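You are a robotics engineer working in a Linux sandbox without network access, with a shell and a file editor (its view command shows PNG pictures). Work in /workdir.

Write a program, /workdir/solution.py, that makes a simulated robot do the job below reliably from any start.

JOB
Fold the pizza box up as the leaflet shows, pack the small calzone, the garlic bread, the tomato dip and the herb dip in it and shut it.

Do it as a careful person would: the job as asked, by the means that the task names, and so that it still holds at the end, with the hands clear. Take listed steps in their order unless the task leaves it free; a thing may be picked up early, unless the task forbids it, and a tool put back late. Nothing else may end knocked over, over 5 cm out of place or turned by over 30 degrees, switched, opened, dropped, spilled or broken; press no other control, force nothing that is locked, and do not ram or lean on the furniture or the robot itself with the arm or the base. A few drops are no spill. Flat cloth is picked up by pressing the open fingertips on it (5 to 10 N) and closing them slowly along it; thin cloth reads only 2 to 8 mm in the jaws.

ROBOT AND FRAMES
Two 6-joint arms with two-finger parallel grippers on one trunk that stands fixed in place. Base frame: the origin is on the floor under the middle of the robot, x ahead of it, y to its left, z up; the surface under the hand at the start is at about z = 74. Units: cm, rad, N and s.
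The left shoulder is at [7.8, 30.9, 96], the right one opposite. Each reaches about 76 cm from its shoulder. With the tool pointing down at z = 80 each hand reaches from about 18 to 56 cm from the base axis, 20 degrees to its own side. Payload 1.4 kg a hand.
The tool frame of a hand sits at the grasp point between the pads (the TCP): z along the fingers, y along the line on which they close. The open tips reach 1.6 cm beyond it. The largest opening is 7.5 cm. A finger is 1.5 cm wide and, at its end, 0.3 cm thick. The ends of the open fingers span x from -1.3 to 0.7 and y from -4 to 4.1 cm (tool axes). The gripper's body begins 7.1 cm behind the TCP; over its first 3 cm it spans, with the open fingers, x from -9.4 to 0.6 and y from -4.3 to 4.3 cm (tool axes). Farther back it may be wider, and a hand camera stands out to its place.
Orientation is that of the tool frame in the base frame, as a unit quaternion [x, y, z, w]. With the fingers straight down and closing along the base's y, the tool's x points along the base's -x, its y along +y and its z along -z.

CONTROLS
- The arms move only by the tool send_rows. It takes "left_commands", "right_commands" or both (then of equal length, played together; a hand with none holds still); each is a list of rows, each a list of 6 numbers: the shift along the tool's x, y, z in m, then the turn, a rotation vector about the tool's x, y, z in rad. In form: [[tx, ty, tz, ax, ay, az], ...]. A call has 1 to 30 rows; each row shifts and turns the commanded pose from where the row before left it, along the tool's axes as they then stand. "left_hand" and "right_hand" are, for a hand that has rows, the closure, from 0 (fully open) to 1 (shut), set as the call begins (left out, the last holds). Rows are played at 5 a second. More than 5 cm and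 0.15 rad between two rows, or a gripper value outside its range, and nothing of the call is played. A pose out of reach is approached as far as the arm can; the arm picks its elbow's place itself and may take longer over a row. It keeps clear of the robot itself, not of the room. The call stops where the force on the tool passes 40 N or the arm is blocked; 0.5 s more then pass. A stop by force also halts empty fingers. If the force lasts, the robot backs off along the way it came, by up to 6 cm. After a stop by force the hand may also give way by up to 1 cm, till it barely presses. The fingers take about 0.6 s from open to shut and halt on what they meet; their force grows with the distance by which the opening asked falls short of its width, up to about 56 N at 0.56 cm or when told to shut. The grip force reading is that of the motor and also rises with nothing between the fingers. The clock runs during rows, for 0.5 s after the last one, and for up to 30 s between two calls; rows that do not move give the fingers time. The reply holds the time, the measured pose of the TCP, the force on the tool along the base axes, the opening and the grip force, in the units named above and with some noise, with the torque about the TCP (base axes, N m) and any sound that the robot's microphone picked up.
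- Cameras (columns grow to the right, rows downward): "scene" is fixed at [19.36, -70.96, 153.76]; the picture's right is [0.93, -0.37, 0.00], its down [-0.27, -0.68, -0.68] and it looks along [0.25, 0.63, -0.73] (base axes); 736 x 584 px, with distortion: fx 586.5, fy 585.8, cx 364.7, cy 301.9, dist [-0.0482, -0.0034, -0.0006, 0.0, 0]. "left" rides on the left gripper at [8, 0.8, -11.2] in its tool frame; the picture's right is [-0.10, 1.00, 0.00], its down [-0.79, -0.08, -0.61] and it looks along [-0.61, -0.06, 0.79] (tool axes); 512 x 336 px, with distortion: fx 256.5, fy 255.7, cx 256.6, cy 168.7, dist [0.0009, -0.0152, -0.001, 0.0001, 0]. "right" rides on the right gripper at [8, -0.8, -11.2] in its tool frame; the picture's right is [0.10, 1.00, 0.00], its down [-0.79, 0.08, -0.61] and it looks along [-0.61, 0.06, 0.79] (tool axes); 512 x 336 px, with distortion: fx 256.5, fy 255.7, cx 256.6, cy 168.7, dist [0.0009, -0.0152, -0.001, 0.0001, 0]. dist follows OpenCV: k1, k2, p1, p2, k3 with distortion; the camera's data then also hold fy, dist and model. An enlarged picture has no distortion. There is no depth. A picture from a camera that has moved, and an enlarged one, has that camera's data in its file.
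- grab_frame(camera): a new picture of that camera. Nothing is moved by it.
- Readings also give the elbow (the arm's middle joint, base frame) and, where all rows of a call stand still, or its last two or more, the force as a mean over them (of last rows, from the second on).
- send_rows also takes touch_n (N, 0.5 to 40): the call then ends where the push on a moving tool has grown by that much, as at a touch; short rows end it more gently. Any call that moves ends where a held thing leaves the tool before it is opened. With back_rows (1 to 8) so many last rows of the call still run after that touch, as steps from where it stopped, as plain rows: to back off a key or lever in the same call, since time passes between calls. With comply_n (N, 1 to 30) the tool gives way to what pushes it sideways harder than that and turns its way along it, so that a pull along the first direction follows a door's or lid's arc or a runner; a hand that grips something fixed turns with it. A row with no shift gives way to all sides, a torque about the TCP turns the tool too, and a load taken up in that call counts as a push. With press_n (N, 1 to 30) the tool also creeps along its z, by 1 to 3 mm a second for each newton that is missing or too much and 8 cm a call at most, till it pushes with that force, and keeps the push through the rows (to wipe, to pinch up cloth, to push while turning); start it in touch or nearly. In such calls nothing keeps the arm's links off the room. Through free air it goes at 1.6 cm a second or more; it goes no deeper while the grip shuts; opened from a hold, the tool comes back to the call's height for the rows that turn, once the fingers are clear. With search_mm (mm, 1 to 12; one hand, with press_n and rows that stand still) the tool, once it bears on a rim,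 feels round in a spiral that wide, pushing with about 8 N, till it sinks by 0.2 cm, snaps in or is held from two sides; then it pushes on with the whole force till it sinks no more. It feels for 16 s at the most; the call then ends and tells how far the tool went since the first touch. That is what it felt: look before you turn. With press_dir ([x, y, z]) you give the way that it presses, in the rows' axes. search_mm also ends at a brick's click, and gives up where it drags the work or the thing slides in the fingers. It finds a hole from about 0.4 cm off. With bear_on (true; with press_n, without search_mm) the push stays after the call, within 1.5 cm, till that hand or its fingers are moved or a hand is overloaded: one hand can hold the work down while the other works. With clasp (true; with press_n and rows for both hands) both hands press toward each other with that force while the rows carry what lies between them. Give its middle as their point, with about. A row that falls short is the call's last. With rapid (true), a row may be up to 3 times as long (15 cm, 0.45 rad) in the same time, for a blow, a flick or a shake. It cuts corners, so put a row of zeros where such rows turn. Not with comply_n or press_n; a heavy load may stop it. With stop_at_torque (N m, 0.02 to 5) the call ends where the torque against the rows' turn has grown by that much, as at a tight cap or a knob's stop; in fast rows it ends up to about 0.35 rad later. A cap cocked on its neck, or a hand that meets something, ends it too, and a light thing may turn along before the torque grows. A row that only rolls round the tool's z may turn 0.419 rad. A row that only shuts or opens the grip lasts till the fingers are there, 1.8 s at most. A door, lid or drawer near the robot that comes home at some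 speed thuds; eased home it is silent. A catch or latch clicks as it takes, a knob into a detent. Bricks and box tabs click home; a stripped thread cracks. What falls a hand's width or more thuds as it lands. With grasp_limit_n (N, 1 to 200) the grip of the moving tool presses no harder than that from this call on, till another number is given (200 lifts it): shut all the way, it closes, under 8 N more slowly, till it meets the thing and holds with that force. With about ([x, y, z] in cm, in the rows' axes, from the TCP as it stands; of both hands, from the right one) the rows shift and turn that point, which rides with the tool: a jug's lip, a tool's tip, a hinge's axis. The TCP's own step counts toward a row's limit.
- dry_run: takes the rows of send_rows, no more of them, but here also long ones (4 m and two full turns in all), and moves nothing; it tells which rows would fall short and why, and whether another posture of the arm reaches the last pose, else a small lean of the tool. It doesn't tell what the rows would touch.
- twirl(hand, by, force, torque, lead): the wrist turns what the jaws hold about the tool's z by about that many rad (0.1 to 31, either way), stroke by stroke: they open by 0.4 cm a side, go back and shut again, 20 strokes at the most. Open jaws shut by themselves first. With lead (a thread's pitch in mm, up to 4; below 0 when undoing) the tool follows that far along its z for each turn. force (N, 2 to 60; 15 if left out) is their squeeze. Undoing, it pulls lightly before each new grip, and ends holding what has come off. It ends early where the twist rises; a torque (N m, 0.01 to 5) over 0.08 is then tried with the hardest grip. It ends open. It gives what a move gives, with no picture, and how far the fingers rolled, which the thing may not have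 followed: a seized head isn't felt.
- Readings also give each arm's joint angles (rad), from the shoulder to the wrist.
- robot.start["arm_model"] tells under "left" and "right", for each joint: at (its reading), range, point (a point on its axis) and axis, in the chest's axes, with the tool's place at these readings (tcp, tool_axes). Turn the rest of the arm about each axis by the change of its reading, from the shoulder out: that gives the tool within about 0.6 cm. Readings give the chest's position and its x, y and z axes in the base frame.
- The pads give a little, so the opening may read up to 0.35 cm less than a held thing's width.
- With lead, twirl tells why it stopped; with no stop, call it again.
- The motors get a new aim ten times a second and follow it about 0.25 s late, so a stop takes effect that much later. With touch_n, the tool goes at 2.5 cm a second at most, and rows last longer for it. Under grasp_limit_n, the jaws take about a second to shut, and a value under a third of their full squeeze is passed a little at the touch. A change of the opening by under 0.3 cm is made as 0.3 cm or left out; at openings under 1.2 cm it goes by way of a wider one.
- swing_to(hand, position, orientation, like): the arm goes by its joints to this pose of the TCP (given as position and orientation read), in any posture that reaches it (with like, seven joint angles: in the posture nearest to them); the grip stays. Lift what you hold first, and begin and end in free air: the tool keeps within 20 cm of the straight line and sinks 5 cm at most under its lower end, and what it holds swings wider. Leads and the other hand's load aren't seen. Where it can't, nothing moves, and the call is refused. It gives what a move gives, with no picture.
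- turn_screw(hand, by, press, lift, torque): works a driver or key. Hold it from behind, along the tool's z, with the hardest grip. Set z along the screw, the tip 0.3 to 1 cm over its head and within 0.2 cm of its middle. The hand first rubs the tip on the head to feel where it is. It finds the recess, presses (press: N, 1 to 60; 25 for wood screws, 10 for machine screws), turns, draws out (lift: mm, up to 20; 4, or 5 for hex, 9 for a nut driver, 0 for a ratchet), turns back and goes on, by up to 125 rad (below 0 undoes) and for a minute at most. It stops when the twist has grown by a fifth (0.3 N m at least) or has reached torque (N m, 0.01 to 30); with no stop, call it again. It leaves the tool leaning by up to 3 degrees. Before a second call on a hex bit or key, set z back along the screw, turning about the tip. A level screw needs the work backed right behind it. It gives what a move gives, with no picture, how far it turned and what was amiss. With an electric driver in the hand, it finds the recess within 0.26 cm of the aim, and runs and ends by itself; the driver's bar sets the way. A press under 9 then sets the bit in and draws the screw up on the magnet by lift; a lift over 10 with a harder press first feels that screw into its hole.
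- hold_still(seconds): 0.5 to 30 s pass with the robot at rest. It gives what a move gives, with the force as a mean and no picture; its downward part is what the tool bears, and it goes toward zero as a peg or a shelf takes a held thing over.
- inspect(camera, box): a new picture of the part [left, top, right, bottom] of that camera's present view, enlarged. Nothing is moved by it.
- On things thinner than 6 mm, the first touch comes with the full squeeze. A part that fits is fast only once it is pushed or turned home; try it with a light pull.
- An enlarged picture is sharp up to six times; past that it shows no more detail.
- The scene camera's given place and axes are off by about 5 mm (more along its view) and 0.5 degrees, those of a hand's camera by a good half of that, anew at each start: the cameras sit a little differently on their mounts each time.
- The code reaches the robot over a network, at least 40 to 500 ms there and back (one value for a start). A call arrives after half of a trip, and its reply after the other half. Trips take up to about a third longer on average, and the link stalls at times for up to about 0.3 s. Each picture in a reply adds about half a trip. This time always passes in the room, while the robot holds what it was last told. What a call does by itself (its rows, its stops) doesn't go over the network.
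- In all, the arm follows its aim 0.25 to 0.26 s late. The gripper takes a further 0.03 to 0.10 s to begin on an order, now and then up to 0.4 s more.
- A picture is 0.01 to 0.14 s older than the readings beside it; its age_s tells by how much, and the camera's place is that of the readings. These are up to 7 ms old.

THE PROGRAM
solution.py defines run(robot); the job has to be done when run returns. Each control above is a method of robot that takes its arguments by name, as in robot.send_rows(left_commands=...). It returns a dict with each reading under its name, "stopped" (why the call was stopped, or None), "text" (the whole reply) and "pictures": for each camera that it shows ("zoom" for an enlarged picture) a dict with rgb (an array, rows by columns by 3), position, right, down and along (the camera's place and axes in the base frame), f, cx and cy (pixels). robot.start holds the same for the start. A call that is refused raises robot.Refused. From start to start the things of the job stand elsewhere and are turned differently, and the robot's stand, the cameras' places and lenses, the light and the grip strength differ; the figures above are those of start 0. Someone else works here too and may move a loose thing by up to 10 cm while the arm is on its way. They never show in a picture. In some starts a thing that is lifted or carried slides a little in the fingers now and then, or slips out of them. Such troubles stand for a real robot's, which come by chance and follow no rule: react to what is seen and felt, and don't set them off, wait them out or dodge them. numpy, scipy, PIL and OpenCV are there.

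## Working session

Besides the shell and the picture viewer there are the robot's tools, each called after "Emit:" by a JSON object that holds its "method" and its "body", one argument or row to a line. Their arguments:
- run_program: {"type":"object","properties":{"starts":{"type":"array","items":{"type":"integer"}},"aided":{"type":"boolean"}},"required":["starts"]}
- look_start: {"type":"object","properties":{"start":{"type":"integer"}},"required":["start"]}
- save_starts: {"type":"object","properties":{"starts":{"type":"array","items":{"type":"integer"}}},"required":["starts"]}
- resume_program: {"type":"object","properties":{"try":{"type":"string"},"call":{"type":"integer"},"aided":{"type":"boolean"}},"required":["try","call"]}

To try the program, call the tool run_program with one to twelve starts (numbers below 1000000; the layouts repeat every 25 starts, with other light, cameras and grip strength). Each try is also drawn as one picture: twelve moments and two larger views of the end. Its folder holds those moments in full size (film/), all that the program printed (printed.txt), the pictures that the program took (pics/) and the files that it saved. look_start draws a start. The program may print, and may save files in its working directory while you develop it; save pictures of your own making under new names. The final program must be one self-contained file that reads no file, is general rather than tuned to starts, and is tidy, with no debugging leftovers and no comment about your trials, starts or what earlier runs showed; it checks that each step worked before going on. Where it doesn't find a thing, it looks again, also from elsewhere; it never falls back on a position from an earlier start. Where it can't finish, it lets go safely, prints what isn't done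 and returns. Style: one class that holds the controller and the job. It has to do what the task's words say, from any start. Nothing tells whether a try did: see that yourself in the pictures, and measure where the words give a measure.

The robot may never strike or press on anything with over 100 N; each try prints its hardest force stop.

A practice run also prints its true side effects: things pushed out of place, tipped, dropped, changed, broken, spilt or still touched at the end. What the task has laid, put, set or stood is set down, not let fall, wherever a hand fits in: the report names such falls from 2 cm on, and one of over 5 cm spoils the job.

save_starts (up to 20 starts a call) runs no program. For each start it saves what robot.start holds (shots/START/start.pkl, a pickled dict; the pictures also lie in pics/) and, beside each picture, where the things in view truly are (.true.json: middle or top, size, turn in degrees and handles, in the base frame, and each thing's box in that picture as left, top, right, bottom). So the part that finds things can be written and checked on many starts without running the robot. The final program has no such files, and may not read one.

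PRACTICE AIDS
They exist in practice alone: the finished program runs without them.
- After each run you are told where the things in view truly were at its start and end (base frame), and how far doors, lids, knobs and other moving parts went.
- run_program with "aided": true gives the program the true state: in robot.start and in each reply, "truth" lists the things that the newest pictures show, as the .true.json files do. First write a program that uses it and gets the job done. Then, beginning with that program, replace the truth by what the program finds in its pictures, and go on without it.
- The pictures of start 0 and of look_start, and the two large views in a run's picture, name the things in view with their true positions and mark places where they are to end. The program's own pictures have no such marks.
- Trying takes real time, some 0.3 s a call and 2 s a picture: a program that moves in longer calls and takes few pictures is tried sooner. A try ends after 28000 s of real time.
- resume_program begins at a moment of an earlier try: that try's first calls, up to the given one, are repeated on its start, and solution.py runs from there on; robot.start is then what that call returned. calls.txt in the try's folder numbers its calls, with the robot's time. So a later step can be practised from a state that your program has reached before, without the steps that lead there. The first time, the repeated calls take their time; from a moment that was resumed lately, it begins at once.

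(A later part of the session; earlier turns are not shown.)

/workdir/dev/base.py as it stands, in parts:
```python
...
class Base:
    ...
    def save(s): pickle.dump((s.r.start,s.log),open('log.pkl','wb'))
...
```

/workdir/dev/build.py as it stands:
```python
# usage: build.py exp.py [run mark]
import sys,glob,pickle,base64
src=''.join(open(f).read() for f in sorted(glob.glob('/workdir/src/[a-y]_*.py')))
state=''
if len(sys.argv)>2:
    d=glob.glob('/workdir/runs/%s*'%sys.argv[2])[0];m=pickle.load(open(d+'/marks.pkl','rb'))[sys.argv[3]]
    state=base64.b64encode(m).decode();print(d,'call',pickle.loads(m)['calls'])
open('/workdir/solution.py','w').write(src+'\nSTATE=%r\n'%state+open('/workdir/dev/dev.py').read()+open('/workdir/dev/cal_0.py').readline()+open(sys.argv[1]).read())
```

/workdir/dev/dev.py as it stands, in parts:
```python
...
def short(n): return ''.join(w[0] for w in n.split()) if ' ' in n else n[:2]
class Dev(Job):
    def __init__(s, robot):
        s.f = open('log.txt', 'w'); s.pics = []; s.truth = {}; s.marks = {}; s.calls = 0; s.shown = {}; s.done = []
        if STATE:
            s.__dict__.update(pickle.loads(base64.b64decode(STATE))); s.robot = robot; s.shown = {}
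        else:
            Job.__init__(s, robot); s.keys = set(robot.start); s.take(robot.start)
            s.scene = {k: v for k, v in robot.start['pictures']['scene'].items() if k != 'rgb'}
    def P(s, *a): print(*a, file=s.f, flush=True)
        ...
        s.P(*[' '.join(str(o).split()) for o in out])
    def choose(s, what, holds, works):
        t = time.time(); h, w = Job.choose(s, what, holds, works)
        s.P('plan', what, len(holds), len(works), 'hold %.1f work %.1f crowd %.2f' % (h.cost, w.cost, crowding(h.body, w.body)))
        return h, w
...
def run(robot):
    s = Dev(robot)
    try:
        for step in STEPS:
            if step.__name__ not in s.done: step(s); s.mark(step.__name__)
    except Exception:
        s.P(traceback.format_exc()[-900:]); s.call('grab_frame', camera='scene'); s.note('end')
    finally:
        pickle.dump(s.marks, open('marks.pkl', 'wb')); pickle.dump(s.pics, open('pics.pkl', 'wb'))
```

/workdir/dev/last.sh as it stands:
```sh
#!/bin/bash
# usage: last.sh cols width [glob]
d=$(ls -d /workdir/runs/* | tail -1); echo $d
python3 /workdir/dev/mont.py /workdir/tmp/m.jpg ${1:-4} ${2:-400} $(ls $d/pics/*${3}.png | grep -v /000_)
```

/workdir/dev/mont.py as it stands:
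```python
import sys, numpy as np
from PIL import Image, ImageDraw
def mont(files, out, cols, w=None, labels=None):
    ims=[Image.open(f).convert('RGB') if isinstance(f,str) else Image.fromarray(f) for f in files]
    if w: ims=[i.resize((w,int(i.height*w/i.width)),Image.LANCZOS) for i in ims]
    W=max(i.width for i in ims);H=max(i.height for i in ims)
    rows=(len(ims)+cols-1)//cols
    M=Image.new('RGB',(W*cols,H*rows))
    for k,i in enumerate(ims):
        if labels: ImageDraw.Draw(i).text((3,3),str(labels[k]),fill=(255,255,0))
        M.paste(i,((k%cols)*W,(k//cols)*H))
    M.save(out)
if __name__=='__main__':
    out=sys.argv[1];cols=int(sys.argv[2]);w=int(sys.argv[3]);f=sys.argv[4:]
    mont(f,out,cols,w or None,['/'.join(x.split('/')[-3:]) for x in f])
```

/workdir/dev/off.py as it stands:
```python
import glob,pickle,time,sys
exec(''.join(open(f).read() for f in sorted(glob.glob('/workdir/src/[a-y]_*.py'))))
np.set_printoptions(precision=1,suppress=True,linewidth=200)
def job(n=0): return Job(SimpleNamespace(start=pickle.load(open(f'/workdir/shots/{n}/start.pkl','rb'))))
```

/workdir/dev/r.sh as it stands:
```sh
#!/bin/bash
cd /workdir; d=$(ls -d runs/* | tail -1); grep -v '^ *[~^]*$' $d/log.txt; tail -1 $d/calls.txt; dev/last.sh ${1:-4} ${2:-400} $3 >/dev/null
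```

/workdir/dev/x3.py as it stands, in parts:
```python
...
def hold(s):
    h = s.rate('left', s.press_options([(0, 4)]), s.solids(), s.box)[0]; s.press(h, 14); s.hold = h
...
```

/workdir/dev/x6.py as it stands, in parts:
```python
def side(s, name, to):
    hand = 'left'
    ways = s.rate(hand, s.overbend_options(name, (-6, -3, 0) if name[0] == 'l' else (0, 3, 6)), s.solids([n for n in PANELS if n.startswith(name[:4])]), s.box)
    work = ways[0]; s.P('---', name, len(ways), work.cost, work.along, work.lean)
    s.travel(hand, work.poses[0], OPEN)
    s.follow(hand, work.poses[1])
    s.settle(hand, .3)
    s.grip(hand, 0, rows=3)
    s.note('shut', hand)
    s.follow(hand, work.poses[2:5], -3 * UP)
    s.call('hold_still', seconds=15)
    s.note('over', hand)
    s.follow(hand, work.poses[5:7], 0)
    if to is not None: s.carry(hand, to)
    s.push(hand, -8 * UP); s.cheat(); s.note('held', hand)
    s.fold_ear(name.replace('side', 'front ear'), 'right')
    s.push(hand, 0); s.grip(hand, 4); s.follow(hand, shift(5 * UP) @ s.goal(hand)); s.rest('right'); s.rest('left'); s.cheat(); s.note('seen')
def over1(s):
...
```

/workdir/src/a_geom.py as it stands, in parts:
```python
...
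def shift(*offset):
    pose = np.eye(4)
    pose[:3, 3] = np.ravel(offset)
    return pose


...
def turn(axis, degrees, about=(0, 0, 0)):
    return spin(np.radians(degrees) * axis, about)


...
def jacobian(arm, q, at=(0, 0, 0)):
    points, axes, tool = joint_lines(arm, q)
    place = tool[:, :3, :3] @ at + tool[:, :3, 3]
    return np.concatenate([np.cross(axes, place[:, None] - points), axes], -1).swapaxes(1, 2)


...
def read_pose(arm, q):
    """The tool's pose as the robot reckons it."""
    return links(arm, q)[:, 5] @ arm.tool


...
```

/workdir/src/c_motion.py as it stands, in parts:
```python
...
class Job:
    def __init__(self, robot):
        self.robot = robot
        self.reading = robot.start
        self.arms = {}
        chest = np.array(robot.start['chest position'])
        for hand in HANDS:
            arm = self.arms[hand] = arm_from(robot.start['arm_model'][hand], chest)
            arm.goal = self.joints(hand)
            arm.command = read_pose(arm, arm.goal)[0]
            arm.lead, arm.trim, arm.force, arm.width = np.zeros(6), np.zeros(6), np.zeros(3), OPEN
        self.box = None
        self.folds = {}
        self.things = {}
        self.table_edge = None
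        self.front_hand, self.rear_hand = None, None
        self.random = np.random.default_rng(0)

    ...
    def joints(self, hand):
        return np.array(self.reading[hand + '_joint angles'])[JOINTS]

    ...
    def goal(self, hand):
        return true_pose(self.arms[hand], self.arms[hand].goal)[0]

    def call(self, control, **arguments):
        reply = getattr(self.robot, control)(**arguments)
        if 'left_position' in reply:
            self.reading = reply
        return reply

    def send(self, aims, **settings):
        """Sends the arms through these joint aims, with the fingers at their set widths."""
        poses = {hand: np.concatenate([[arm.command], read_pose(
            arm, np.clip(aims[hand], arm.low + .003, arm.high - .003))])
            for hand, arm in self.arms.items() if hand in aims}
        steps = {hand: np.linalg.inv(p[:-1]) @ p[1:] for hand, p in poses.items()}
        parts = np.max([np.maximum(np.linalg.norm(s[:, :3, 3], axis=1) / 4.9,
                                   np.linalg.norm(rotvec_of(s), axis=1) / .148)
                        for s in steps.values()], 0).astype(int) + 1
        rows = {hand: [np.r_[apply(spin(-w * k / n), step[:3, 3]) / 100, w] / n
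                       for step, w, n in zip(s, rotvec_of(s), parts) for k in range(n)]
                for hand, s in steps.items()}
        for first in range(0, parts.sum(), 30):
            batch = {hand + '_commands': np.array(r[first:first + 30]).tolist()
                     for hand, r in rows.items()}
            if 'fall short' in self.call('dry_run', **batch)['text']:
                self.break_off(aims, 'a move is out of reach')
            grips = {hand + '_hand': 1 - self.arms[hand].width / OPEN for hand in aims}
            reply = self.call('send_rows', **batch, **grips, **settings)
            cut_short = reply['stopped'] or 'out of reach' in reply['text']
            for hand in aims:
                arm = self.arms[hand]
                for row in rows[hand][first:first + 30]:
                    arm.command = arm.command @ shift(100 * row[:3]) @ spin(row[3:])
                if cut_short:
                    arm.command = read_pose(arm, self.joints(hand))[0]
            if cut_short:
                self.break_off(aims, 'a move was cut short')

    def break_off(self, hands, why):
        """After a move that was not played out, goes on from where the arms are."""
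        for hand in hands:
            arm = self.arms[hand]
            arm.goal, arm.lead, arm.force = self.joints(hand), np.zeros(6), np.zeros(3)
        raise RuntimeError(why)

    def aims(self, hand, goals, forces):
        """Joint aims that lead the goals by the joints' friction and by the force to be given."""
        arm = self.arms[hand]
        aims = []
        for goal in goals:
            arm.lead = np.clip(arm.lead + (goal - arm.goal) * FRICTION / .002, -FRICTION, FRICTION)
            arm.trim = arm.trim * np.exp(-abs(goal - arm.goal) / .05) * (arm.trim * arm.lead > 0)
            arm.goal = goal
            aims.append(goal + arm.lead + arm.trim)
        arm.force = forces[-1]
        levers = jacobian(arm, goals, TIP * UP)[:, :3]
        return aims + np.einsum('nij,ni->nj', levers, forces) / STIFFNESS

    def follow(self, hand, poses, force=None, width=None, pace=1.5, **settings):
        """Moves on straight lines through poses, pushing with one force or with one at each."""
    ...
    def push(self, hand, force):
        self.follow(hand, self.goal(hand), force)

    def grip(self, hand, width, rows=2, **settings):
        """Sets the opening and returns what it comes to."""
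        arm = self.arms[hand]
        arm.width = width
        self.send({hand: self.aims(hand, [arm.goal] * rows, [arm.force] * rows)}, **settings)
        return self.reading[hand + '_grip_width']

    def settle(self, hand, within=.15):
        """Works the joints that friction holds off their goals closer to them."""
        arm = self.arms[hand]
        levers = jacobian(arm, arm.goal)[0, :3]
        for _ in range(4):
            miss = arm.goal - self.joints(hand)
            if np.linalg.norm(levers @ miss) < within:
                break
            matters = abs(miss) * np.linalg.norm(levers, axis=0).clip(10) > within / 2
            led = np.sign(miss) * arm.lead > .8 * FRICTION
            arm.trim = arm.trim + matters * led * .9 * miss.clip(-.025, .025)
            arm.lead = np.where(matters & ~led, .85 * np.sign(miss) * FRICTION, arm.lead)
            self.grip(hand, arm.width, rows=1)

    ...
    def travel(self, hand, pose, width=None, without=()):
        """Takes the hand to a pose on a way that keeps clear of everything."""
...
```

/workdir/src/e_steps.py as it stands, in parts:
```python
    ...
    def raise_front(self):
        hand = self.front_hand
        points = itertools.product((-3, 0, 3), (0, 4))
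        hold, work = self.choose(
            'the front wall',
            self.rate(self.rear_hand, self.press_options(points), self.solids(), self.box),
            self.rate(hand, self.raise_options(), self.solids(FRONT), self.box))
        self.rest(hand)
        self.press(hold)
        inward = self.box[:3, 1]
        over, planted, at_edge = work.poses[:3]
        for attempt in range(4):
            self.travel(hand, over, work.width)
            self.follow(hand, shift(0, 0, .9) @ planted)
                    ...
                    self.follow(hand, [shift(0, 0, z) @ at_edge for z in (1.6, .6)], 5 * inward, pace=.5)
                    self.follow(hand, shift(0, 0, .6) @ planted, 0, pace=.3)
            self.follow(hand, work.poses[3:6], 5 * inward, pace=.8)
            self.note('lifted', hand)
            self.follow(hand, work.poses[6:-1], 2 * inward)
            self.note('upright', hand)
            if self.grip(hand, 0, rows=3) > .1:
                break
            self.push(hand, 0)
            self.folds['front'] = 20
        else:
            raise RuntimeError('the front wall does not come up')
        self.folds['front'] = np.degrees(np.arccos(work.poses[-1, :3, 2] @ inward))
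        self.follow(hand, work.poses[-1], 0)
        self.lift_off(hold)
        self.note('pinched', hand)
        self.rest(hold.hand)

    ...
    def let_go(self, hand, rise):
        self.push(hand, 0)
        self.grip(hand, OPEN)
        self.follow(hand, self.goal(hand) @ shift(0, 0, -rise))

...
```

Emit:
{"method": "resume_program", "body": {
  "try": "036_start0",
  "call": 240
}}

```text
start 0: the program crashed; ended at 257 s after 4 calls; force stops 0; side effects: none; picture: runs/037_start0/film.png
truly, at the start (base frame, cm): pizza box middle [47.5, -14.2, 74.1], turned -1.0 degrees; small calzone middle [54.0, 33.8, 76.5], turned 142.0 degrees; pizza box inside top [47.5, -14.0, 74.3], turned -1.0 degrees; garlic bread middle [43.7, 42.0, 76.2], turned 142.0 degrees; tomato dip middle [33.7, -41.8, 75.5], turned -107.0 degrees; herb dip middle [56.1, -43.2, 75.5], turned 125.0 degrees; serving board middle [49.4, 37.6, 74.5], turned 52.0 degrees; pizza box left side middle [35.4, -13.9, 74.1], turned to 0.0 degrees (shut 90.0, open 0.0); pizza box left front ear middle [35.1, -26.7, 74.1], turned to -0.0 degrees (shut 90.0, open 0.0); pizza box left back ear middle [35.7, -1.3, 74.1], turned to 0.0 degrees (shut 90.0, open 0.0); pizza box lid flap middle [48.4, 22.2, 74.1], turned to 0.0 degrees (shut 90.0, open 0.0); pizza box front wall middle [47.2, -26.8, 74.1], turned to -0.0 degrees (shut 90.0, open 0.0); pizza box back wall middle [47.8, -1.6, 74.1], turned to -0.0 degrees (shut 90.0, open 0.0); pizza box wall top middle [47.1, -29.6, 74.1], turned to -0.0 degrees (shut 90.0, open 0.0); pizza box inner wall middle [47.1, -32.4, 74.1], turned to 0.0 degrees (shut 90.0, open 0.0); pizza box left lid wing middle [37.0, 11.1, 74.1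], turned to 0.0 degrees (shut 90.0, open 0.0)
truly, at the end (base frame, cm): pizza box middle [39.2, -4.3, 74.2], turned 19.0 degrees; small calzone middle [54.0, 33.8, 76.5], turned 142.0 degrees; pizza box inside top [39.2, -4.2, 74.3], turned 19.0 degrees; garlic bread middle [43.7, 42.0, 76.2], turned 142.0 degrees; tomato dip middle [33.7, -41.8, 75.5], turned -107.0 degrees; herb dip middle [56.1, -43.2, 75.5], turned 125.0 degrees; pizza box right back ear middle [44.9, 10.8, 76.6], turned to -11.6 degrees (shut 90.0, open 0.0); pizza box right front ear middle [49.1, -11.8, 76.7], turned to 80.9 degrees (shut 90.0, open 0.0); pizza box wall top middle [44.2, -18.8, 75.3], turned to 0.8 degrees (shut 90.0, open 0.0); pizza box front wall middle [43.3, -16.2, 74.7], turned to 12.1 degrees (shut 90.0, open 0.0); pizza box inner wall middle [45.1, -21.3, 75.9], turned to 0.3 degrees (shut 90.0, open 0.0); pizza box right side middle [48.4, -1.2, 76.6], turned to 87.6 degrees (shut 90.0, open 0.0); pizza box left front ear middle [36.0, -16.4, 76.8], turned to 79.0 degrees (shut 90.0, open 0.0); pizza box back wall middle [35.1, 7.6, 74.2], turned to -0.0 degrees (shut 90.0, open 0.0); pizza box left side middle [29.9, -7.6, 76.6], turned to 84.9 degrees (shut 90.0, open 0.0); pizza box right lid wing middle [41.6, 23.0, 74.2], turned to 1.3 degrees (shut 90.0, open 0.0)
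truly, parts that move: pizza box left side turns from 90 (shut) to 0 (open) degrees: 0 at the start, 0 to 142.5 on the way, 84.9 at the end; pizza box left front ear turns from 90 (shut) to 0 (open) degrees: -0 at the start, -18.1 to 141 on the way, 79 at the end; pizza box left back ear turns from 90 (shut) to 0 (open) degrees: 0 at the start, -14 to 1.1 on the way, -1 at the end; pizza box lid flap turns from 90 (shut) to 0 (open) degrees: 0 at the start, 0 to 0 on the way, 0 at the end; pizza box front wall turns from 90 (shut) to 0 (open) degrees: -0 at the start, -0 to 14.3 on the way, 12.1 at the end; pizza box back wall turns from 90 (shut) to 0 (open) degrees: -0 at the start, -1.1 to 0.2 on the way, -0 at the end; pizza box wall top turns from 90 (shut) to 0 (open) degrees: -0 at the start, -0.4 to 0.8 on the way, 0.8 at the end; pizza box inner wall turns from 90 (shut) to 0 (open) degrees: 0 at the start, 0 to 0.3 on the way, 0.3 at the end
```

```bash
cd /workdir && cat runs/037*/log.txt
```

```text
start [0.602, 0.906, 0.0, 1.283, 0.724, 1.466, -0.658] [] 
dry None [('every row is in reach', '')] every row is in reach
open [0.602, 0.904, 0.0, 1.281, 0.726, 1.47, -0.66] [('left hand out of reach, approached as far as the arm can', "row 1 (row 1: the arm can't take that pose from this posture; short by 0.0 cm and 0.052 rad)")] 
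again [0.602, 0.904, 0.0, 1.281, 0.726, 1.47, -0.66] [] 
up [0.599, 0.763, 0.0, 1.398, 0.74, 1.47, -0.66] [] 
```

```bash
cd /workdir && cat > solution.py <<'E'
import re
def run(robot):
    f=open('log.txt','w')
    def probe(t):
        out=[]
        for rows in ([[0,0,-.15,0,0,0],[0,0,0,0,0,3]],[[0,0,-.15,0,0,0],[0,0,0,0,0,-3]],[[0,0,1,0,0,0]],[[0,0,-1,0,0,0]],[[-1,0,0,0,0,0]],[[0,1,0,0,0,0]]):
            out.append(re.findall(r'short by ([\d.]+) cm and ([\d.]+)',robot.dry_run(left_commands=rows)['text'])[-1:])
        print(t,' '.join('/'.join(o[0]) if o else '-' for o in out),file=f)
    Z=[[0]*6]*2
    probe('start')
    robot.send_rows(left_commands=Z); probe('still')
    r=robot.send_rows(left_commands=Z,left_hand=.467); probe('open'); print(r['text'][:900],file=f)
    for k in range(2):
        robot.send_rows(left_commands=[[0,0,0,0,0,.015]]*2,left_hand=1); probe('shut')
        robot.send_rows(left_commands=Z,left_hand=.467); probe('open')
    raise SystemExit(1)
E
```

```text
(no output)
```

Emit:
{"method": "resume_program", "body": {
  "try": "036_start0",
  "call": 240
}}

```text
start 0: the program crashed; ended at 268 s after 48 calls; force stops 0; side effects: none; picture: runs/038_start0/film.png
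truly, at the start (base frame, cm): pizza box middle [47.5, -14.2, 74.1], turned -1.0 degrees; small calzone middle [54.0, 33.8, 76.5], turned 142.0 degrees; pizza box inside top [47.5, -14.0, 74.3], turned -1.0 degrees; garlic bread middle [43.7, 42.0, 76.2], turned 142.0 degrees; tomato dip middle [33.7, -41.8, 75.5], turned -107.0 degrees; herb dip middle [56.1, -43.2, 75.5], turned 125.0 degrees; serving board middle [49.4, 37.6, 74.5], turned 52.0 degrees; pizza box left side middle [35.4, -13.9, 74.1], turned to 0.0 degrees (shut 90.0, open 0.0); pizza box left front ear middle [35.1, -26.7, 74.1], turned to -0.0 degrees (shut 90.0, open 0.0); pizza box left back ear middle [35.7, -1.3, 74.1], turned to 0.0 degrees (shut 90.0, open 0.0); pizza box lid flap middle [48.4, 22.2, 74.1], turned to 0.0 degrees (shut 90.0, open 0.0); pizza box front wall middle [47.2, -26.8, 74.1], turned to -0.0 degrees (shut 90.0, open 0.0); pizza box back wall middle [47.8, -1.6, 74.1], turned to -0.0 degrees (shut 90.0, open 0.0); pizza box wall top middle [47.1, -29.6, 74.1], turned to -0.0 degrees (shut 90.0, open 0.0); pizza box inner wall middle [47.1, -32.4, 74.1], turned to 0.0 degrees (shut 90.0, open 0.0); pizza box left lid wing middle [37.0, 11.1, 74.1], turned to 0.0 degrees (shut 90.0, open 0.0)
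truly, at the end (base frame, cm): pizza box middle [38.6, -4.5, 74.2], turned 18.0 degrees; pizza box inside top [38.5, -4.4, 74.3], turned 18.0 degrees; garlic bread middle [43.7, 42.0, 76.2], turned 142.0 degrees; tomato dip middle [33.7, -41.8, 75.5], turned -107.0 degrees; herb dip middle [56.1, -43.2, 75.5], turned 125.0 degrees; pizza box right back ear middle [44.6, 10.5, 76.6], turned to -11.6 degrees (shut 90.0, open 0.0); pizza box right front ear middle [48.2, -12.2, 76.7], turned to 80.7 degrees (shut 90.0, open 0.0); pizza box right side middle [47.9, -1.5, 76.6], turned to 87.6 degrees (shut 90.0, open 0.0); pizza box wall top middle [43.2, -19.1, 75.2], turned to 0.7 degrees (shut 90.0, open 0.0); pizza box front wall middle [42.4, -16.5, 74.7], turned to 12.0 degrees (shut 90.0, open 0.0); pizza box inner wall middle [44.0, -21.6, 75.9], turned to 0.3 degrees (shut 90.0, open 0.0); pizza box back wall middle [34.7, 7.5, 74.2], turned to -0.0 degrees (shut 90.0, open 0.0); pizza box left front ear middle [35.1, -16.5, 76.9], turned to 79.0 degrees (shut 90.0, open 0.0); pizza box left side middle [29.2, -7.5, 76.6], turned to 84.8 degrees (shut 90.0, open 0.0); pizza box lid middle [31.0, 19.0, 74.1], turned to 0.0 degrees (shut 90.0, open 0.0); pizza box left lid wing middle [20.3, 16.0, 74.2], turned to 1.3 degrees (shut 90.0, open 0.0)
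truly, parts that move: pizza box left side turns from 90 (shut) to 0 (open) degrees: 0 at the start, 0 to 84.9 on the way, 84.8 at the end; pizza box left front ear turns from 90 (shut) to 0 (open) degrees: -0 at the start, -0 to 79 on the way, 79 at the end; pizza box left back ear turns from 90 (shut) to 0 (open) degrees: 0 at the start, 0 to 0 on the way, 0 at the end; pizza box lid flap turns from 90 (shut) to 0 (open) degrees: 0 at the start, 0 to 0 on the way, 0 at the end; pizza box front wall turns from 90 (shut) to 0 (open) degrees: -0 at the start, -0 to 12 on the way, 12 at the end; pizza box back wall turns from 90 (shut) to 0 (open) degrees: -0 at the start, -0.1 to 1.3 on the way, -0 at the end; pizza box wall top turns from 90 (shut) to 0 (open) degrees: -0 at the start, -0 to 0.8 on the way, 0.7 at the end; pizza box inner wall turns from 90 (shut) to 0 (open) degrees: 0 at the start, 0 to 0.3 on the way, 0.3 at the end
```

```bash
cd /workdir && cat runs/038*/log.txt
```

```text
start 0.1/1.606 0.1/0.105 76.6/0.0 75.1/0.0 91.5/0.0 89.9/0.0
still 0.1/1.606 0.1/0.105 76.6/0.0 75.1/0.0 91.5/0.0 89.9/0.0
open 0.1/1.606 0.1/0.087 76.1/0.0 71.6/0.0 89.7/0.0 88.1/0.0
time_s: 257.5
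left_position: [46.42, 3.41, 78.76]
left_orientation: [0.59, 0.798, -0.047, 0.116]
left_wrist_force: [-0.1, -0.7, -0.5]
left_mean force: [0.44, -0.43, 0.86]
left_moment: [0.01, 0.01, 0.0]
left_grip_width: 4.02
left_finger_force: 0.1
left_joint angles: [0.602, 0.904, 0.0, 1.281, 0.726, 1.47, -0.66]
left_elbow: [24.69, 17.1, 112.29]
left hand out of reach, approached as far as the arm can: row 1 (row 1: the arm can't take that pose from this posture; short by 0.0 cm and 0.052 rad)
right_position: [45.94, -15.09, 82.22]
right_orientation: [0.539, 0.822, 0.149, -0.108]
right_wrist_force: [-0.4, 0.0, -0.5]
right_mean force: [-0.06, 0.09, -1.14]
right_moment: [-0.01, -0.01, -0.04]
right_grip_width: 7.49
right_finger_force: 0.1
right_joint angles: [0.122, 0.74, 0.0, 1.56, 0.813, 1.201, 1.29]
right_elbow: [25.7, -27.59, 115.5]
left joints allow a turn about the tool's z of: [1.396,
shut 0.1/1.641 0.1/0.052 76.1/0.0 71.5/0.0 89.4/0.0 88.1/0.0
open 0.1/1.641 0.1/0.052 76.1/0.0 71.5/0.0 89.4/0.0 88.1/0.0
shut 0.2/1.658 - 76.0/0.0 71.2/0.0 89.1/0.0 88.4/0.0
open 0.2/1.658 - 76.0/0.0 71.2/0.0 89.1/0.0 88.4/0.0
```

```bash
cd /workdir
python3 - <<'E'
p='src/c_motion.py'; s=open(p).read()
s=s.replace("""            cut_short = reply['stopped'] or 'out of reach' in reply['text']
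""","")
s=s.replace("""                if cut_short:
                    arm.command = read_pose(arm, self.joints(hand))[0]
            if cut_short:
                self.break_off(aims, 'a move was cut short')
""","""                if reply['stopped'] or hand + ' hand out of reach' in reply['text']:
                    part = np.s_[:3, :4 if reply['stopped'] else 3]
                    arm.command[part] = read_pose(arm, self.joints(hand))[0][part]
                    arm.adrift = True
            if reply['stopped']:
                self.break_off(aims, 'a move was stopped')
""")
s=s.replace("np.zeros(3), OPEN\n","np.zeros(3), OPEN\n            arm.adrift = False\n")
s=s.replace('''    def aims(self''','''    def anchor(self, hand):
        """Rows are relative, so after the robot has changed its command, this is set anew."""
        arm = self.arms[hand]
        if arm.adrift:
            self.call('swing_to', hand=hand, position=arm.command[:3, 3].tolist(),
                      orientation=Rotation.from_matrix(arm.command[:3, :3]).as_quat().tolist(),
                      like=self.reading[hand + '_joint angles'])
            arm.adrift = False

    def aims(self''')
s=s.replace("""        arm = self.arms[hand]
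        widest =""","""        self.anchor(hand)
        arm = self.arms[hand]
        widest =""")
open(p,'w').write(s)
p='dev/dev.py'; s=open(p).read()
s=s.replace("s.robot = robot; s.shown = {}","s.robot = robot; s.shown = {}\n            for a in s.arms.values(): vars(a).setdefault('adrift', False)")
s=s.replace("    def choose(s","""    def travel(s, hand, *a, **k):
        Job.travel(s, hand, *a, **k); e = 1000 * (s.joints(hand) - s.arms[hand].goal)
        if abs(e).max() > 25: s.P('travel miss', hand, e.round())
    def choose(s""")
open(p,'w').write(s)
E
python3 dev/build.py dev/x6.py 036 over1
```

```text
/workdir/runs/036_start0 call 197
```

Emit:
{"method": "resume_program", "body": {
  "try": "036_start0",
  "call": 197,
  "aided": true
}}

```text
start 0: the program ran to its end; ended at 283 s after 70 calls; force stops 1, the hardest at 46 N; side effects: pz box is still touched; pz box lid is still touched; picture: runs/039_start0/film.png
truly, at the start (base frame, cm): pizza box middle [47.5, -14.2, 74.1], turned -1.0 degrees; small calzone middle [54.0, 33.8, 76.5], turned 142.0 degrees; pizza box inside top [47.5, -14.0, 74.3], turned -1.0 degrees; garlic bread middle [43.7, 42.0, 76.2], turned 142.0 degrees; tomato dip middle [33.7, -41.8, 75.5], turned -107.0 degrees; herb dip middle [56.1, -43.2, 75.5], turned 125.0 degrees; serving board middle [49.4, 37.6, 74.5], turned 52.0 degrees; pizza box left side middle [35.4, -13.9, 74.1], turned to 0.0 degrees (shut 90.0, open 0.0); pizza box left front ear middle [35.1, -26.7, 74.1], turned to -0.0 degrees (shut 90.0, open 0.0); pizza box left back ear middle [35.7, -1.3, 74.1], turned to 0.0 degrees (shut 90.0, open 0.0); pizza box lid flap middle [48.4, 22.2, 74.1], turned to 0.0 degrees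 (shut 90.0, open 0.0); pizza box front wall middle [47.2, -26.8, 74.1], turned to -0.0 degrees (shut 90.0, open 0.0); pizza box back wall middle [47.8, -1.6, 74.1], turned to -0.0 degrees (shut 90.0, open 0.0); pizza box wall top middle [47.1, -29.6, 74.1], turned to -0.0 degrees (shut 90.0, open 0.0); pizza box inner wall middle [47.1, -32.4, 74.1], turned to 0.0 degrees (shut 90.0, open 0.0); pizza box left lid wing middle [37.0, 11.1, 74.1], turned to 0.0 degrees (shut 90.0, open 0.0)
truly, at the end (base frame, cm): pizza box middle [39.3, -4.0, 74.1], turned 19.0 degrees; small calzone middle [54.0, 33.8, 76.5], turned 142.0 degrees; pizza box inside top [39.3, -3.8, 74.3], turned 19.0 degrees; garlic bread middle [43.7, 42.0, 76.2], turned 142.0 degrees; tomato dip middle [33.7, -41.8, 75.5], turned -107.0 degrees; herb dip middle [56.1, -43.2, 75.5], turned 125.0 degrees; pizza box left back ear middle [26.2, 4.8, 76.6], turned to 5.8 degrees (shut 90.0, open 0.0); pizza box left front ear middle [36.1, -16.1, 76.8], turned to 79.0 degrees (shut 90.0, open 0.0); pizza box front wall middle [43.4, -15.9, 74.7], turned to 12.0 degrees (shut 90.0, open 0.0); pizza box back wall middle [35.2, 7.9, 74.1], turned to -0.0 degrees (shut 90.0, open 0.0); pizza box left side middle [30.0, -7.2, 76.6], turned to 85.2 degrees (shut 90.0, open 0.0); pizza box right front ear middle [49.2, -11.5, 76.7], turned to 81.2 degrees (shut 90.0, open 0.0); pizza box left lid wing middle [20.7, 16.1, 74.2], turned to 1.3 degrees (shut 90.0, open 0.0); pizza box wall top middle [44.3, -18.5, 75.2], turned to 0.8 degrees (shut 90.0, open 0.0); pizza box right side middle [48.6, -0.8, 76.6], turned to 87.4 degrees (shut 90.0, open 0.0); pizza box lid middle [31.3, 19.4, 74.1], turned to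 0.0 degrees (shut 90.0, open 0.0)
truly, parts that move: pizza box left side turns from 90 (shut) to 0 (open) degrees: 0 at the start, 0 to 142.5 on the way, 85.2 at the end; pizza box left front ear turns from 90 (shut) to 0 (open) degrees: -0 at the start, -18.1 to 141 on the way, 79 at the end; pizza box left back ear turns from 90 (shut) to 0 (open) degrees: 0 at the start, -14 to 20.4 on the way, 5.8 at the end; pizza box lid flap turns from 90 (shut) to 0 (open) degrees: 0 at the start, 0 to 0 on the way, 0 at the end; pizza box front wall turns from 90 (shut) to 0 (open) degrees: -0 at the start, -0 to 14.3 on the way, 12 at the end; pizza box back wall turns from 90 (shut) to 0 (open) degrees: -0 at the start, -1.1 to 0.1 on the way, -0 at the end; pizza box wall top turns from 90 (shut) to 0 (open) degrees: -0 at the start, -0.4 to 0.8 on the way, 0.8 at the end; pizza box inner wall turns from 90 (shut) to 0 (open) degrees: 0 at the start, 0 to 0.3 on the way, 0.3 at the end
```

```bash
cd /workdir && dev/r.sh 4 400 | tail -n +9
```

```text
!! 238 left hand out of reach, approached as far as the arm can row 1 (row 1: the arm can't take that pose from this posture; short by 0.0 cm and 0.052 rad)
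seen pb=[39.3, -4.0, 74.2]/19/0 rfe=81 rs=87
== over2: call 246, 262 s
plan ears 25 6 hold 0.1 work 2.2 crowd 0.41
left back ear 6 2.2470640624020275 -8 -40 0
travel miss left [-5. 13.  2. 34.  6.  4.]
down l [-9.4 15. 1.1] e [-0.9 0.9 -0.1] F [-4. 12. 30.] w7.45 pb=[39.3, -4.0, 74.1]/19/0
nipped l [-7.3 15. 0.8] e [-0.9 0.9 -0. ] F [-3. 11. 28.] w3.47 ls=87 lbe=20
!! 266 stops so far 1, the hardest at 46 N
!! 266 stopped in row 11 (left hand) the force on the tool passed its limit at 46 N (the readings are from after the stop); the commanded pose is now the measured one
 recent call last):
  File "solution.py", line 939, in run
    if step.__name__ not in s.done: step(s); s.mark(step.__name__)
  File "solution.py", line 970, in ears
    for n in names: s.fold_ear(n, 'left')
  File "solution.py", line 835, in fold_ear
    self.follow(hand, work.poses[3:-2], 0, OPEN, pace=1.2)
  File "solution.py", line 451, in follow
    self.send({hand: self.aims(hand, solve_true(arm, way), pushes)}, **settings)
  File "solution.py", line 404, in send
    self.break_off(aims, 'a move was stopped')
  File "solution.py", line 411, in break_off
    raise RuntimeError(why)
RuntimeError: a move was stopped
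end ls=85 lbe=6
267 282.4 s grab_frame
```

```bash
cd /workdir && ls runs/039*/film | tail -5; python3 dev/mont.py tmp/m.jpg 2 600 $(ls runs/039*/film/* | tail -4 | head -2); cat > dev/t.py <<'E'
exec(open('/workdir/dev/off.py').read())
np.set_printoptions(precision=3)
s=job(0); P=pickle.load(open('runs/039_start0/pics.pkl','rb'))
for p in P[-1:]: print(p[0],p[2]['left']); print(np.linalg.svd(jacobian(s.arms['left'],p[2]['left'])[0]*vec(.01,.01,.01,1,1,1)[:,None])[1])
E
python3 dev/t.py
```

```text
07_243s.png
08_258s.png
09_262s.png
10_282s.png
11_283s.png
267 [ 0.597  0.375  2.382  0.04   1.007 -0.361]
[1.915 1.332 0.982 0.214 0.183 0.14 ]
```

View /workdir/tmp/m.jpg

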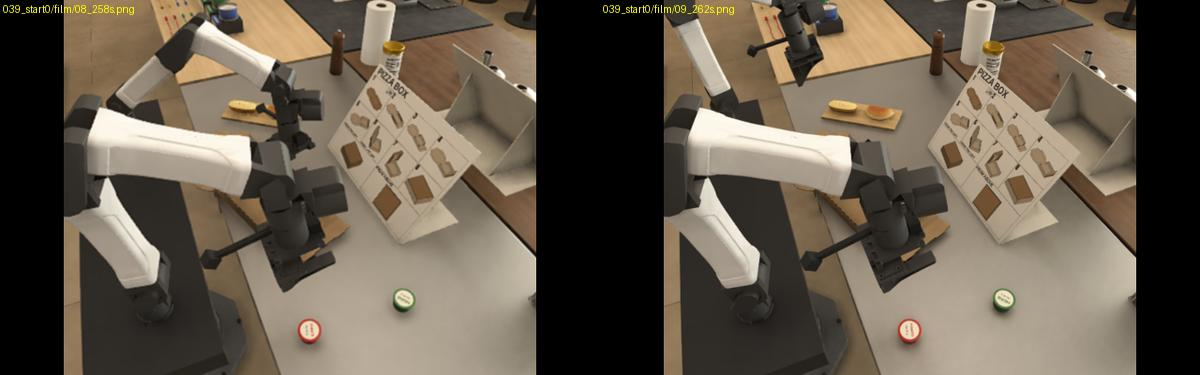

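```bash
cd /workdir && python3 -c "
from PIL import Image
Image.open('runs/039_start0/film.png').crop((0,600,1280,1000)).resize((1024,320)).save('tmp/m.jpg')"; sed -n 238,267p runs/039_start0/calls.txt | grep -v dry | tr '\n' ';'
```

```text
238 252.8 s send_rows;240 254.5 s send_rows;242 258.4 s send_rows;243 259.3 s swing_to;245 262.3 s send_rows;246 262.5 s grab_frame;248 265.9 s send_rows;250 267.6 s send_rows;252 269.4 s send_rows;254 272.5 s send_rows;256 274.1 s send_rows;258 275.1 s send_rows;260 276.1 s send_rows;262 277.6 s send_rows;264 279.1 s send_rows;266 282.2 s send_rows;267 282.4 s grab_frame;
```

View /workdir/tmp/m.jpg

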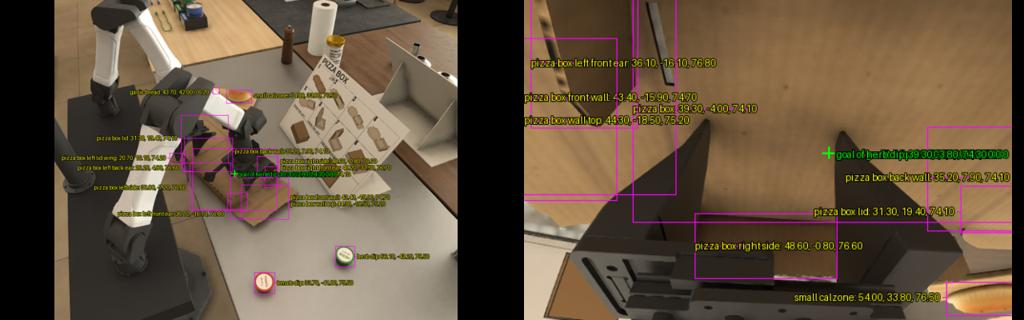

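```bash
cd /workdir && cat > dev/x7.py <<'E'
import re
def probe(s, t, hand='left'):
    out = []
    for rows in ([[0,0,0,0,0,3]],[[0,0,1,0,0,0]],[[0,0,-1,0,0,0]],[[-1,0,0,0,0,0]],[[0,1,0,0,0,0]]):
        out.append(re.findall(r'short by ([\d.]+) cm and ([\d.]+)', s.robot.dry_run(**{hand + '_commands': rows})['text'])[-1:])
    a = s.arms[hand]
    s.P(t, ' '.join('/'.join(o[0]) if o else '-' for o in out), (1000 * (s.joints(hand) - a.goal)).round(), (1000 * a.lead).round(), (read_pose(a, s.joints(hand))[0][:3, 3] - s.reading[hand + '_position']).round(2))
def test(s):
    for hand in HANDS:
        probe(s, 'start', hand)
        for k in range(2):
            s.arms[hand].adrift = True; s.anchor(hand); probe(s, 'anchored', hand)
        P = s.goal(hand)
        s.follow(hand, [shift(0, 0, 5) @ P @ turn(vec(1, 1, 1), 8), P]); probe(s, 'moved', hand)
STEPS = [test]
E
python3 dev/build.py dev/x7.py 039 over2
```

```text
/workdir/runs/039_start0 call 246
```

Emit:
{"method": "resume_program", "body": {
  "try": "039_start0",
  "call": 246,
  "aided": true
}}

```text
start 0: the program ran to its end; ended at 279 s after 48 calls; force stops 0; side effects: none; picture: runs/040_start0/film.png
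truly, at the start (base frame, cm): pizza box middle [47.5, -14.2, 74.1], turned -1.0 degrees; small calzone middle [54.0, 33.8, 76.5], turned 142.0 degrees; pizza box inside top [47.5, -14.0, 74.3], turned -1.0 degrees; garlic bread middle [43.7, 42.0, 76.2], turned 142.0 degrees; tomato dip middle [33.7, -41.8, 75.5], turned -107.0 degrees; herb dip middle [56.1, -43.2, 75.5], turned 125.0 degrees; serving board middle [49.4, 37.6, 74.5], turned 52.0 degrees; pizza box left side middle [35.4, -13.9, 74.1], turned to 0.0 degrees (shut 90.0, open 0.0); pizza box left front ear middle [35.1, -26.7, 74.1], turned to -0.0 degrees (shut 90.0, open 0.0); pizza box left back ear middle [35.7, -1.3, 74.1], turned to 0.0 degrees (shut 90.0, open 0.0); pizza box lid flap middle [48.4, 22.2, 74.1], turned to 0.0 degrees (shut 90.0, open 0.0); pizza box front wall middle [47.2, -26.8, 74.1], turned to -0.0 degrees (shut 90.0, open 0.0); pizza box back wall middle [47.8, -1.6, 74.1], turned to -0.0 degrees (shut 90.0, open 0.0); pizza box wall top middle [47.1, -29.6, 74.1], turned to -0.0 degrees (shut 90.0, open 0.0); pizza box inner wall middle [47.1, -32.4, 74.1], turned to 0.0 degrees (shut 90.0, open 0.0); pizza box left lid wing middle [37.0, 11.1, 74.1], turned to 0.0 degrees (shut 90.0, open 0.0)
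truly, at the end (base frame, cm): pizza box middle [39.3, -4.0, 74.2], turned 19.0 degrees; small calzone middle [54.0, 33.8, 76.5], turned 142.0 degrees; pizza box inside top [39.3, -3.8, 74.3], turned 19.0 degrees; garlic bread middle [43.7, 42.0, 76.2], turned 142.0 degrees; tomato dip middle [33.7, -41.8, 75.5], turned -107.0 degrees; herb dip middle [56.1, -43.2, 75.5], turned 125.0 degrees; pizza box lid flap middle [27.5, 30.4, 74.2], turned to 0.0 degrees (shut 90.0, open 0.0); pizza box lid middle [31.3, 19.4, 74.2], turned to -0.0 degrees (shut 90.0, open 0.0); pizza box right lid wing middle [41.7, 23.3, 74.2], turned to 1.3 degrees (shut 90.0, open 0.0); pizza box left front ear middle [36.1, -16.1, 76.8], turned to 79.0 degrees (shut 90.0, open 0.0); serving board middle [49.4, 37.6, 74.5], turned 52.0 degrees; pizza box inner wall middle [45.2, -21.0, 75.9], turned to 0.3 degrees (shut 90.0, open 0.0); pizza box left lid wing middle [20.6, 16.1, 74.2], turned to 1.3 degrees (shut 90.0, open 0.0); pizza box wall top middle [44.3, -18.5, 75.2], turned to 0.8 degrees (shut 90.0, open 0.0); pizza box front wall middle [43.4, -15.9, 74.7], turned to 12.0 degrees (shut 90.0, open 0.0); pizza box right back ear middle [45.0, 11.2, 76.6], turned to -11.0 degrees (shut 90.0, open 0.0)
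truly, parts that move: pizza box left side turns from 90 (shut) to 0 (open) degrees: 0 at the start, 0 to 85.3 on the way, 84.9 at the end; pizza box left front ear turns from 90 (shut) to 0 (open) degrees: -0 at the start, -0 to 79.3 on the way, 79 at the end; pizza box left back ear turns from 90 (shut) to 0 (open) degrees: 0 at the start, -1 to 0 on the way, -1 at the end; pizza box lid flap turns from 90 (shut) to 0 (open) degrees: 0 at the start, 0 to 0 on the way, 0 at the end; pizza box front wall turns from 90 (shut) to 0 (open) degrees: -0 at the start, -0 to 12.8 on the way, 12 at the end; pizza box back wall turns from 90 (shut) to 0 (open) degrees: -0 at the start, -0 to 0.1 on the way, 0 at the end; pizza box wall top turns from 90 (shut) to 0 (open) degrees: -0 at the start, -0 to 0.8 on the way, 0.8 at the end; pizza box inner wall turns from 90 (shut) to 0 (open) degrees: 0 at the start, 0 to 0.3 on the way, 0.3 at the end
```

```bash
cd /workdir && cat runs/040*/log.txt
```

```text
start 0.2/1.03 40.1/0.0 86.7/0.0 76.7/0.0 63.6/0.0 [ -6. -10.  -3.  12.  -1. -13.] [ -6. -30.  19.  20.  17.  13.] [-0.04 -0.04 -0.03]
anchored 0.2/1.03 40.1/0.0 86.7/0.0 76.8/0.0 63.6/0.0 [ -6. -10.   4.  12.  -1.  -1.] [ -6. -30.  19.  20.  17.  13.] [-0.02 -0.01 -0.04]
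anchored 0.2/1.03 40.1/0.0 86.7/0.0 76.8/0.0 63.6/0.0 [ -6. -10.   4.  12.  -1.   1.] [ -6. -30.  19.  20.  17.  13.] [-0.02 -0.01 -0.04]
moved 0.1/1.047 40.7/0.0 85.6/0.0 77.0/0.0 63.6/0.0 [-1. -7. -3. 19. -8. -8.] [  6. -30.  19. -20.  17.  13.] [0.03 0.   0.01]
start 0.1/0.436 39.7/0.0 88.3/0.0 78.1/0.0 51.8/0.0 [  0. -17.  12.  -0.   0.   0.] [ -6. -30.  19.  20.  17. -13.] [-0.01 -0.02  0.  ]
anchored 0.1/0.436 39.8/0.0 88.3/0.0 78.1/0.0 51.8/0.0 [  0. -15.  12.  -0.   0.   0.] [ -6. -30.  19.  20.  17. -13.] [-0.02 -0.   -0.04]
anchored 0.1/0.436 39.8/0.0 88.3/0.0 78.1/0.0 51.8/0.0 [  0. -15.  12.  -0.   0.   0.] [ -6. -30.  19.  20.  17. -13.] [-0.02 -0.   -0.04]
moved 0.1/0.436 40.2/0.0 87.3/0.0 78.2/0.0 51.7/0.0 [ 7. -8.  5. 14. 11. 16.] [ -6. -30.  19. -20. -17. -13.] [ 0.01  0.   -0.05]
== test: call 254, 278 s
```

```bash
cd /workdir
python3 - <<'E'
p='src/c_motion.py'; s=open(p).read()
s=s.replace("""                if reply['stopped'] or hand + ' hand out of reach' in reply['text']:
                    part = np.s_[:3, :4 if reply['stopped'] else 3]
                    arm.command[part] = read_pose(arm, self.joints(hand))[0][part]
                    arm.adrift = True
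""","""                if reply['stopped'] or hand + ' hand out of reach' in reply['text']:
                    arm.command = read_pose(arm, self.joints(hand))[0]
""")
s=s.replace("            arm.adrift = False\n        self.box","        self.box")
a=s.index("    def anchor"); b=s.index("    def aims")
s=s[:a]+s[b:]
s=s.replace("        self.anchor(hand)\n","")
s=s.replace('''    def settle(self''','''    def release(self, hand, width=OPEN):
        """Lets the arm go slack where it is, so that it does not jump, and opens the hand."""
        arm = self.arms[hand]
        arm.goal, arm.lead, arm.force = self.joints(hand), np.zeros(6), np.zeros(3)
        self.grip(hand, arm.width, rows=1)
        self.grip(hand, width)

    def settle(self''')
open(p,'w').write(s)
p='src/e_steps.py'; s=open(p).read()
s=s.replace("""        self.push(hand, 0)
        self.grip(hand, OPEN)
""","""        self.release(hand)
""").replace("self.grip(hand, OPEN)","self.release(hand)")
open(p,'w').write(s)
p='dev/x6.py'; s=open(p).read()
s=s.replace("s.push(hand, 0); s.grip(hand, 4);","s.release(hand, 4);")
open(p,'w').write(s)
p='dev/dev.py'; s=open(p).read()
s=s.replace("\n            for a in s.arms.values(): vars(a).setdefault('adrift', False)","")
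s=s.replace("    def travel(s,","""    def send(s, aims, **k):
        Job.send(s, aims, **k)
        for h in aims: a = s.arms[h]; SENT.append((s.calls, h, [f.name for f in traceback.extract_stack()[-4:-1]], np.array(aims[h]), a.goal, a.lead, a.trim, a.force, s.joints(h), s.reading[h + '_wrist_force'], s.reading[h + '_grip_width']))
    def travel(s,""")
s=s.replace("class Dev(Job):","SENT = []\nclass Dev(Job):").replace("pickle.dump(s.marks,","pickle.dump(SENT, open('sent.pkl', 'wb')); pickle.dump(s.marks,")
open(p,'w').write(s)
E
python3 dev/build.py dev/x6.py 036 over1
```

```text
/workdir/runs/036_start0 call 197
```

Emit:
{"method": "resume_program", "body": {
  "try": "036_start0",
  "call": 197,
  "aided": true
}}

```text
start 0: the program ran to its end; ended at 289 s after 83 calls; force stops 1, the hardest at 45 N; side effects: pz box is still touched; pz box lid is still touched; picture: runs/041_start0/film.png
truly, at the start (base frame, cm): pizza box middle [47.5, -14.2, 74.1], turned -1.0 degrees; small calzone middle [54.0, 33.8, 76.5], turned 142.0 degrees; pizza box inside top [47.5, -14.0, 74.3], turned -1.0 degrees; garlic bread middle [43.7, 42.0, 76.2], turned 142.0 degrees; tomato dip middle [33.7, -41.8, 75.5], turned -107.0 degrees; herb dip middle [56.1, -43.2, 75.5], turned 125.0 degrees; serving board middle [49.4, 37.6, 74.5], turned 52.0 degrees; pizza box left side middle [35.4, -13.9, 74.1], turned to 0.0 degrees (shut 90.0, open 0.0); pizza box left front ear middle [35.1, -26.7, 74.1], turned to -0.0 degrees (shut 90.0, open 0.0); pizza box left back ear middle [35.7, -1.3, 74.1], turned to 0.0 degrees (shut 90.0, open 0.0); pizza box lid flap middle [48.4, 22.2, 74.1], turned to 0.0 degrees (shut 90.0, open 0.0); pizza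 box front wall middle [47.2, -26.8, 74.1], turned to -0.0 degrees (shut 90.0, open 0.0); pizza box back wall middle [47.8, -1.6, 74.1], turned to -0.0 degrees (shut 90.0, open 0.0); pizza box wall top middle [47.1, -29.6, 74.1], turned to -0.0 degrees (shut 90.0, open 0.0); pizza box inner wall middle [47.1, -32.4, 74.1], turned to 0.0 degrees (shut 90.0, open 0.0); pizza box left lid wing middle [37.0, 11.1, 74.1], turned to 0.0 degrees (shut 90.0, open 0.0)
truly, at the end (base frame, cm): pizza box middle [39.5, -4.4, 74.1], turned 19.0 degrees; small calzone middle [54.0, 33.8, 76.5], turned 142.0 degrees; pizza box inside top [39.4, -4.3, 74.3], turned 19.0 degrees; garlic bread middle [43.7, 42.0, 76.2], turned 142.0 degrees; tomato dip middle [33.7, -41.8, 75.5], turned -107.0 degrees; herb dip middle [56.1, -43.2, 75.5], turned 125.0 degrees; pizza box left back ear middle [26.3, 4.3, 76.6], turned to 6.2 degrees (shut 90.0, open 0.0); pizza box front wall middle [43.6, -16.3, 74.7], turned to 12.0 degrees (shut 90.0, open 0.0); pizza box left front ear middle [36.2, -16.5, 76.8], turned to 79.0 degrees (shut 90.0, open 0.0); pizza box back wall middle [35.4, 7.5, 74.1], turned to -0.0 degrees (shut 90.0, open 0.0); pizza box left side middle [30.2, -7.7, 76.6], turned to 85.2 degrees (shut 90.0, open 0.0); pizza box right front ear middle [49.3, -11.9, 76.7], turned to 82.3 degrees (shut 90.0, open 0.0); pizza box left lid wing middle [20.8, 15.6, 74.2], turned to 1.3 degrees (shut 90.0, open 0.0); pizza box wall top middle [44.5, -18.9, 75.2], turned to 0.8 degrees (shut 90.0, open 0.0); pizza box right side middle [48.7, -1.3, 76.6], turned to 87.6 degrees (shut 90.0, open 0.0); pizza box lid middle [31.4, 18.9, 74.1], turned to 0.0 degrees (shut 90.0, open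 0.0)
truly, parts that move: pizza box left side turns from 90 (shut) to 0 (open) degrees: 0 at the start, 0 to 86.6 on the way, 85.2 at the end; pizza box left front ear turns from 90 (shut) to 0 (open) degrees: -0 at the start, -0 to 79.3 on the way, 79 at the end; pizza box left back ear turns from 90 (shut) to 0 (open) degrees: 0 at the start, -1 to 21 on the way, 6.2 at the end; pizza box lid flap turns from 90 (shut) to 0 (open) degrees: 0 at the start, 0 to 0 on the way, 0 at the end; pizza box front wall turns from 90 (shut) to 0 (open) degrees: -0 at the start, -0 to 12.8 on the way, 12 at the end; pizza box back wall turns from 90 (shut) to 0 (open) degrees: -0 at the start, -0 to 0.2 on the way, -0 at the end; pizza box wall top turns from 90 (shut) to 0 (open) degrees: -0 at the start, -0 to 0.8 on the way, 0.8 at the end; pizza box inner wall turns from 90 (shut) to 0 (open) degrees: 0 at the start, 0 to 0.3 on the way, 0.3 at the end
```

```bash
cd /workdir && dev/r.sh 4 400 | tail -n +9
```

```text
seen pb=[39.5, -4.4, 74.2]/19/0 rfe=82 rs=88
== over2: call 257, 268 s
plan ears 25 6 hold 0.1 work 2.0 crowd 0.41
left back ear 6 1.9715388240839027 -8 -40 0
travel miss left [-16.   8.   5.  38.  -3.  -5.]
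down l [-9.2 15.4 1. ] e [-0.8 1.2 -0.1] F [-4. 11. 32.] w7.45 pb=[39.5, -4.4, 74.1]/19/0
nipped l [-7.2 15.3 0.9] e [-0.7 1.1 0. ] F [-3. 12. 28.] w3.47 ls=87 lbe=21
!! 279 stops so far 1, the hardest at 45 N
!! 279 stopped in row 11 (left hand) the force on the tool passed its limit at 45 N (the readings are from after the stop); the commanded pose is now the measured one
 step(s); s.mark(step.__name__)
  File "solution.py", line 966, in ears
    for n in names: s.fold_ear(n, 'left')
  File "solution.py", line 828, in fold_ear
    self.follow(hand, work.poses[3:-2], 0, OPEN, pace=1.2)
  File "solution.py", line 439, in follow
    self.send({hand: self.aims(hand, solve_true(arm, way), pushes)}, **settings)
  File "solution.py", line 900, in send
    Job.send(s, aims, **k)
  File "solution.py", line 401, in send
    self.break_off(aims, 'a move was stopped')
  File "solution.py", line 408, in break_off
    raise RuntimeError(why)
RuntimeError: a move was stopped
end ls=85 lbe=6
280 288.4 s grab_frame
```

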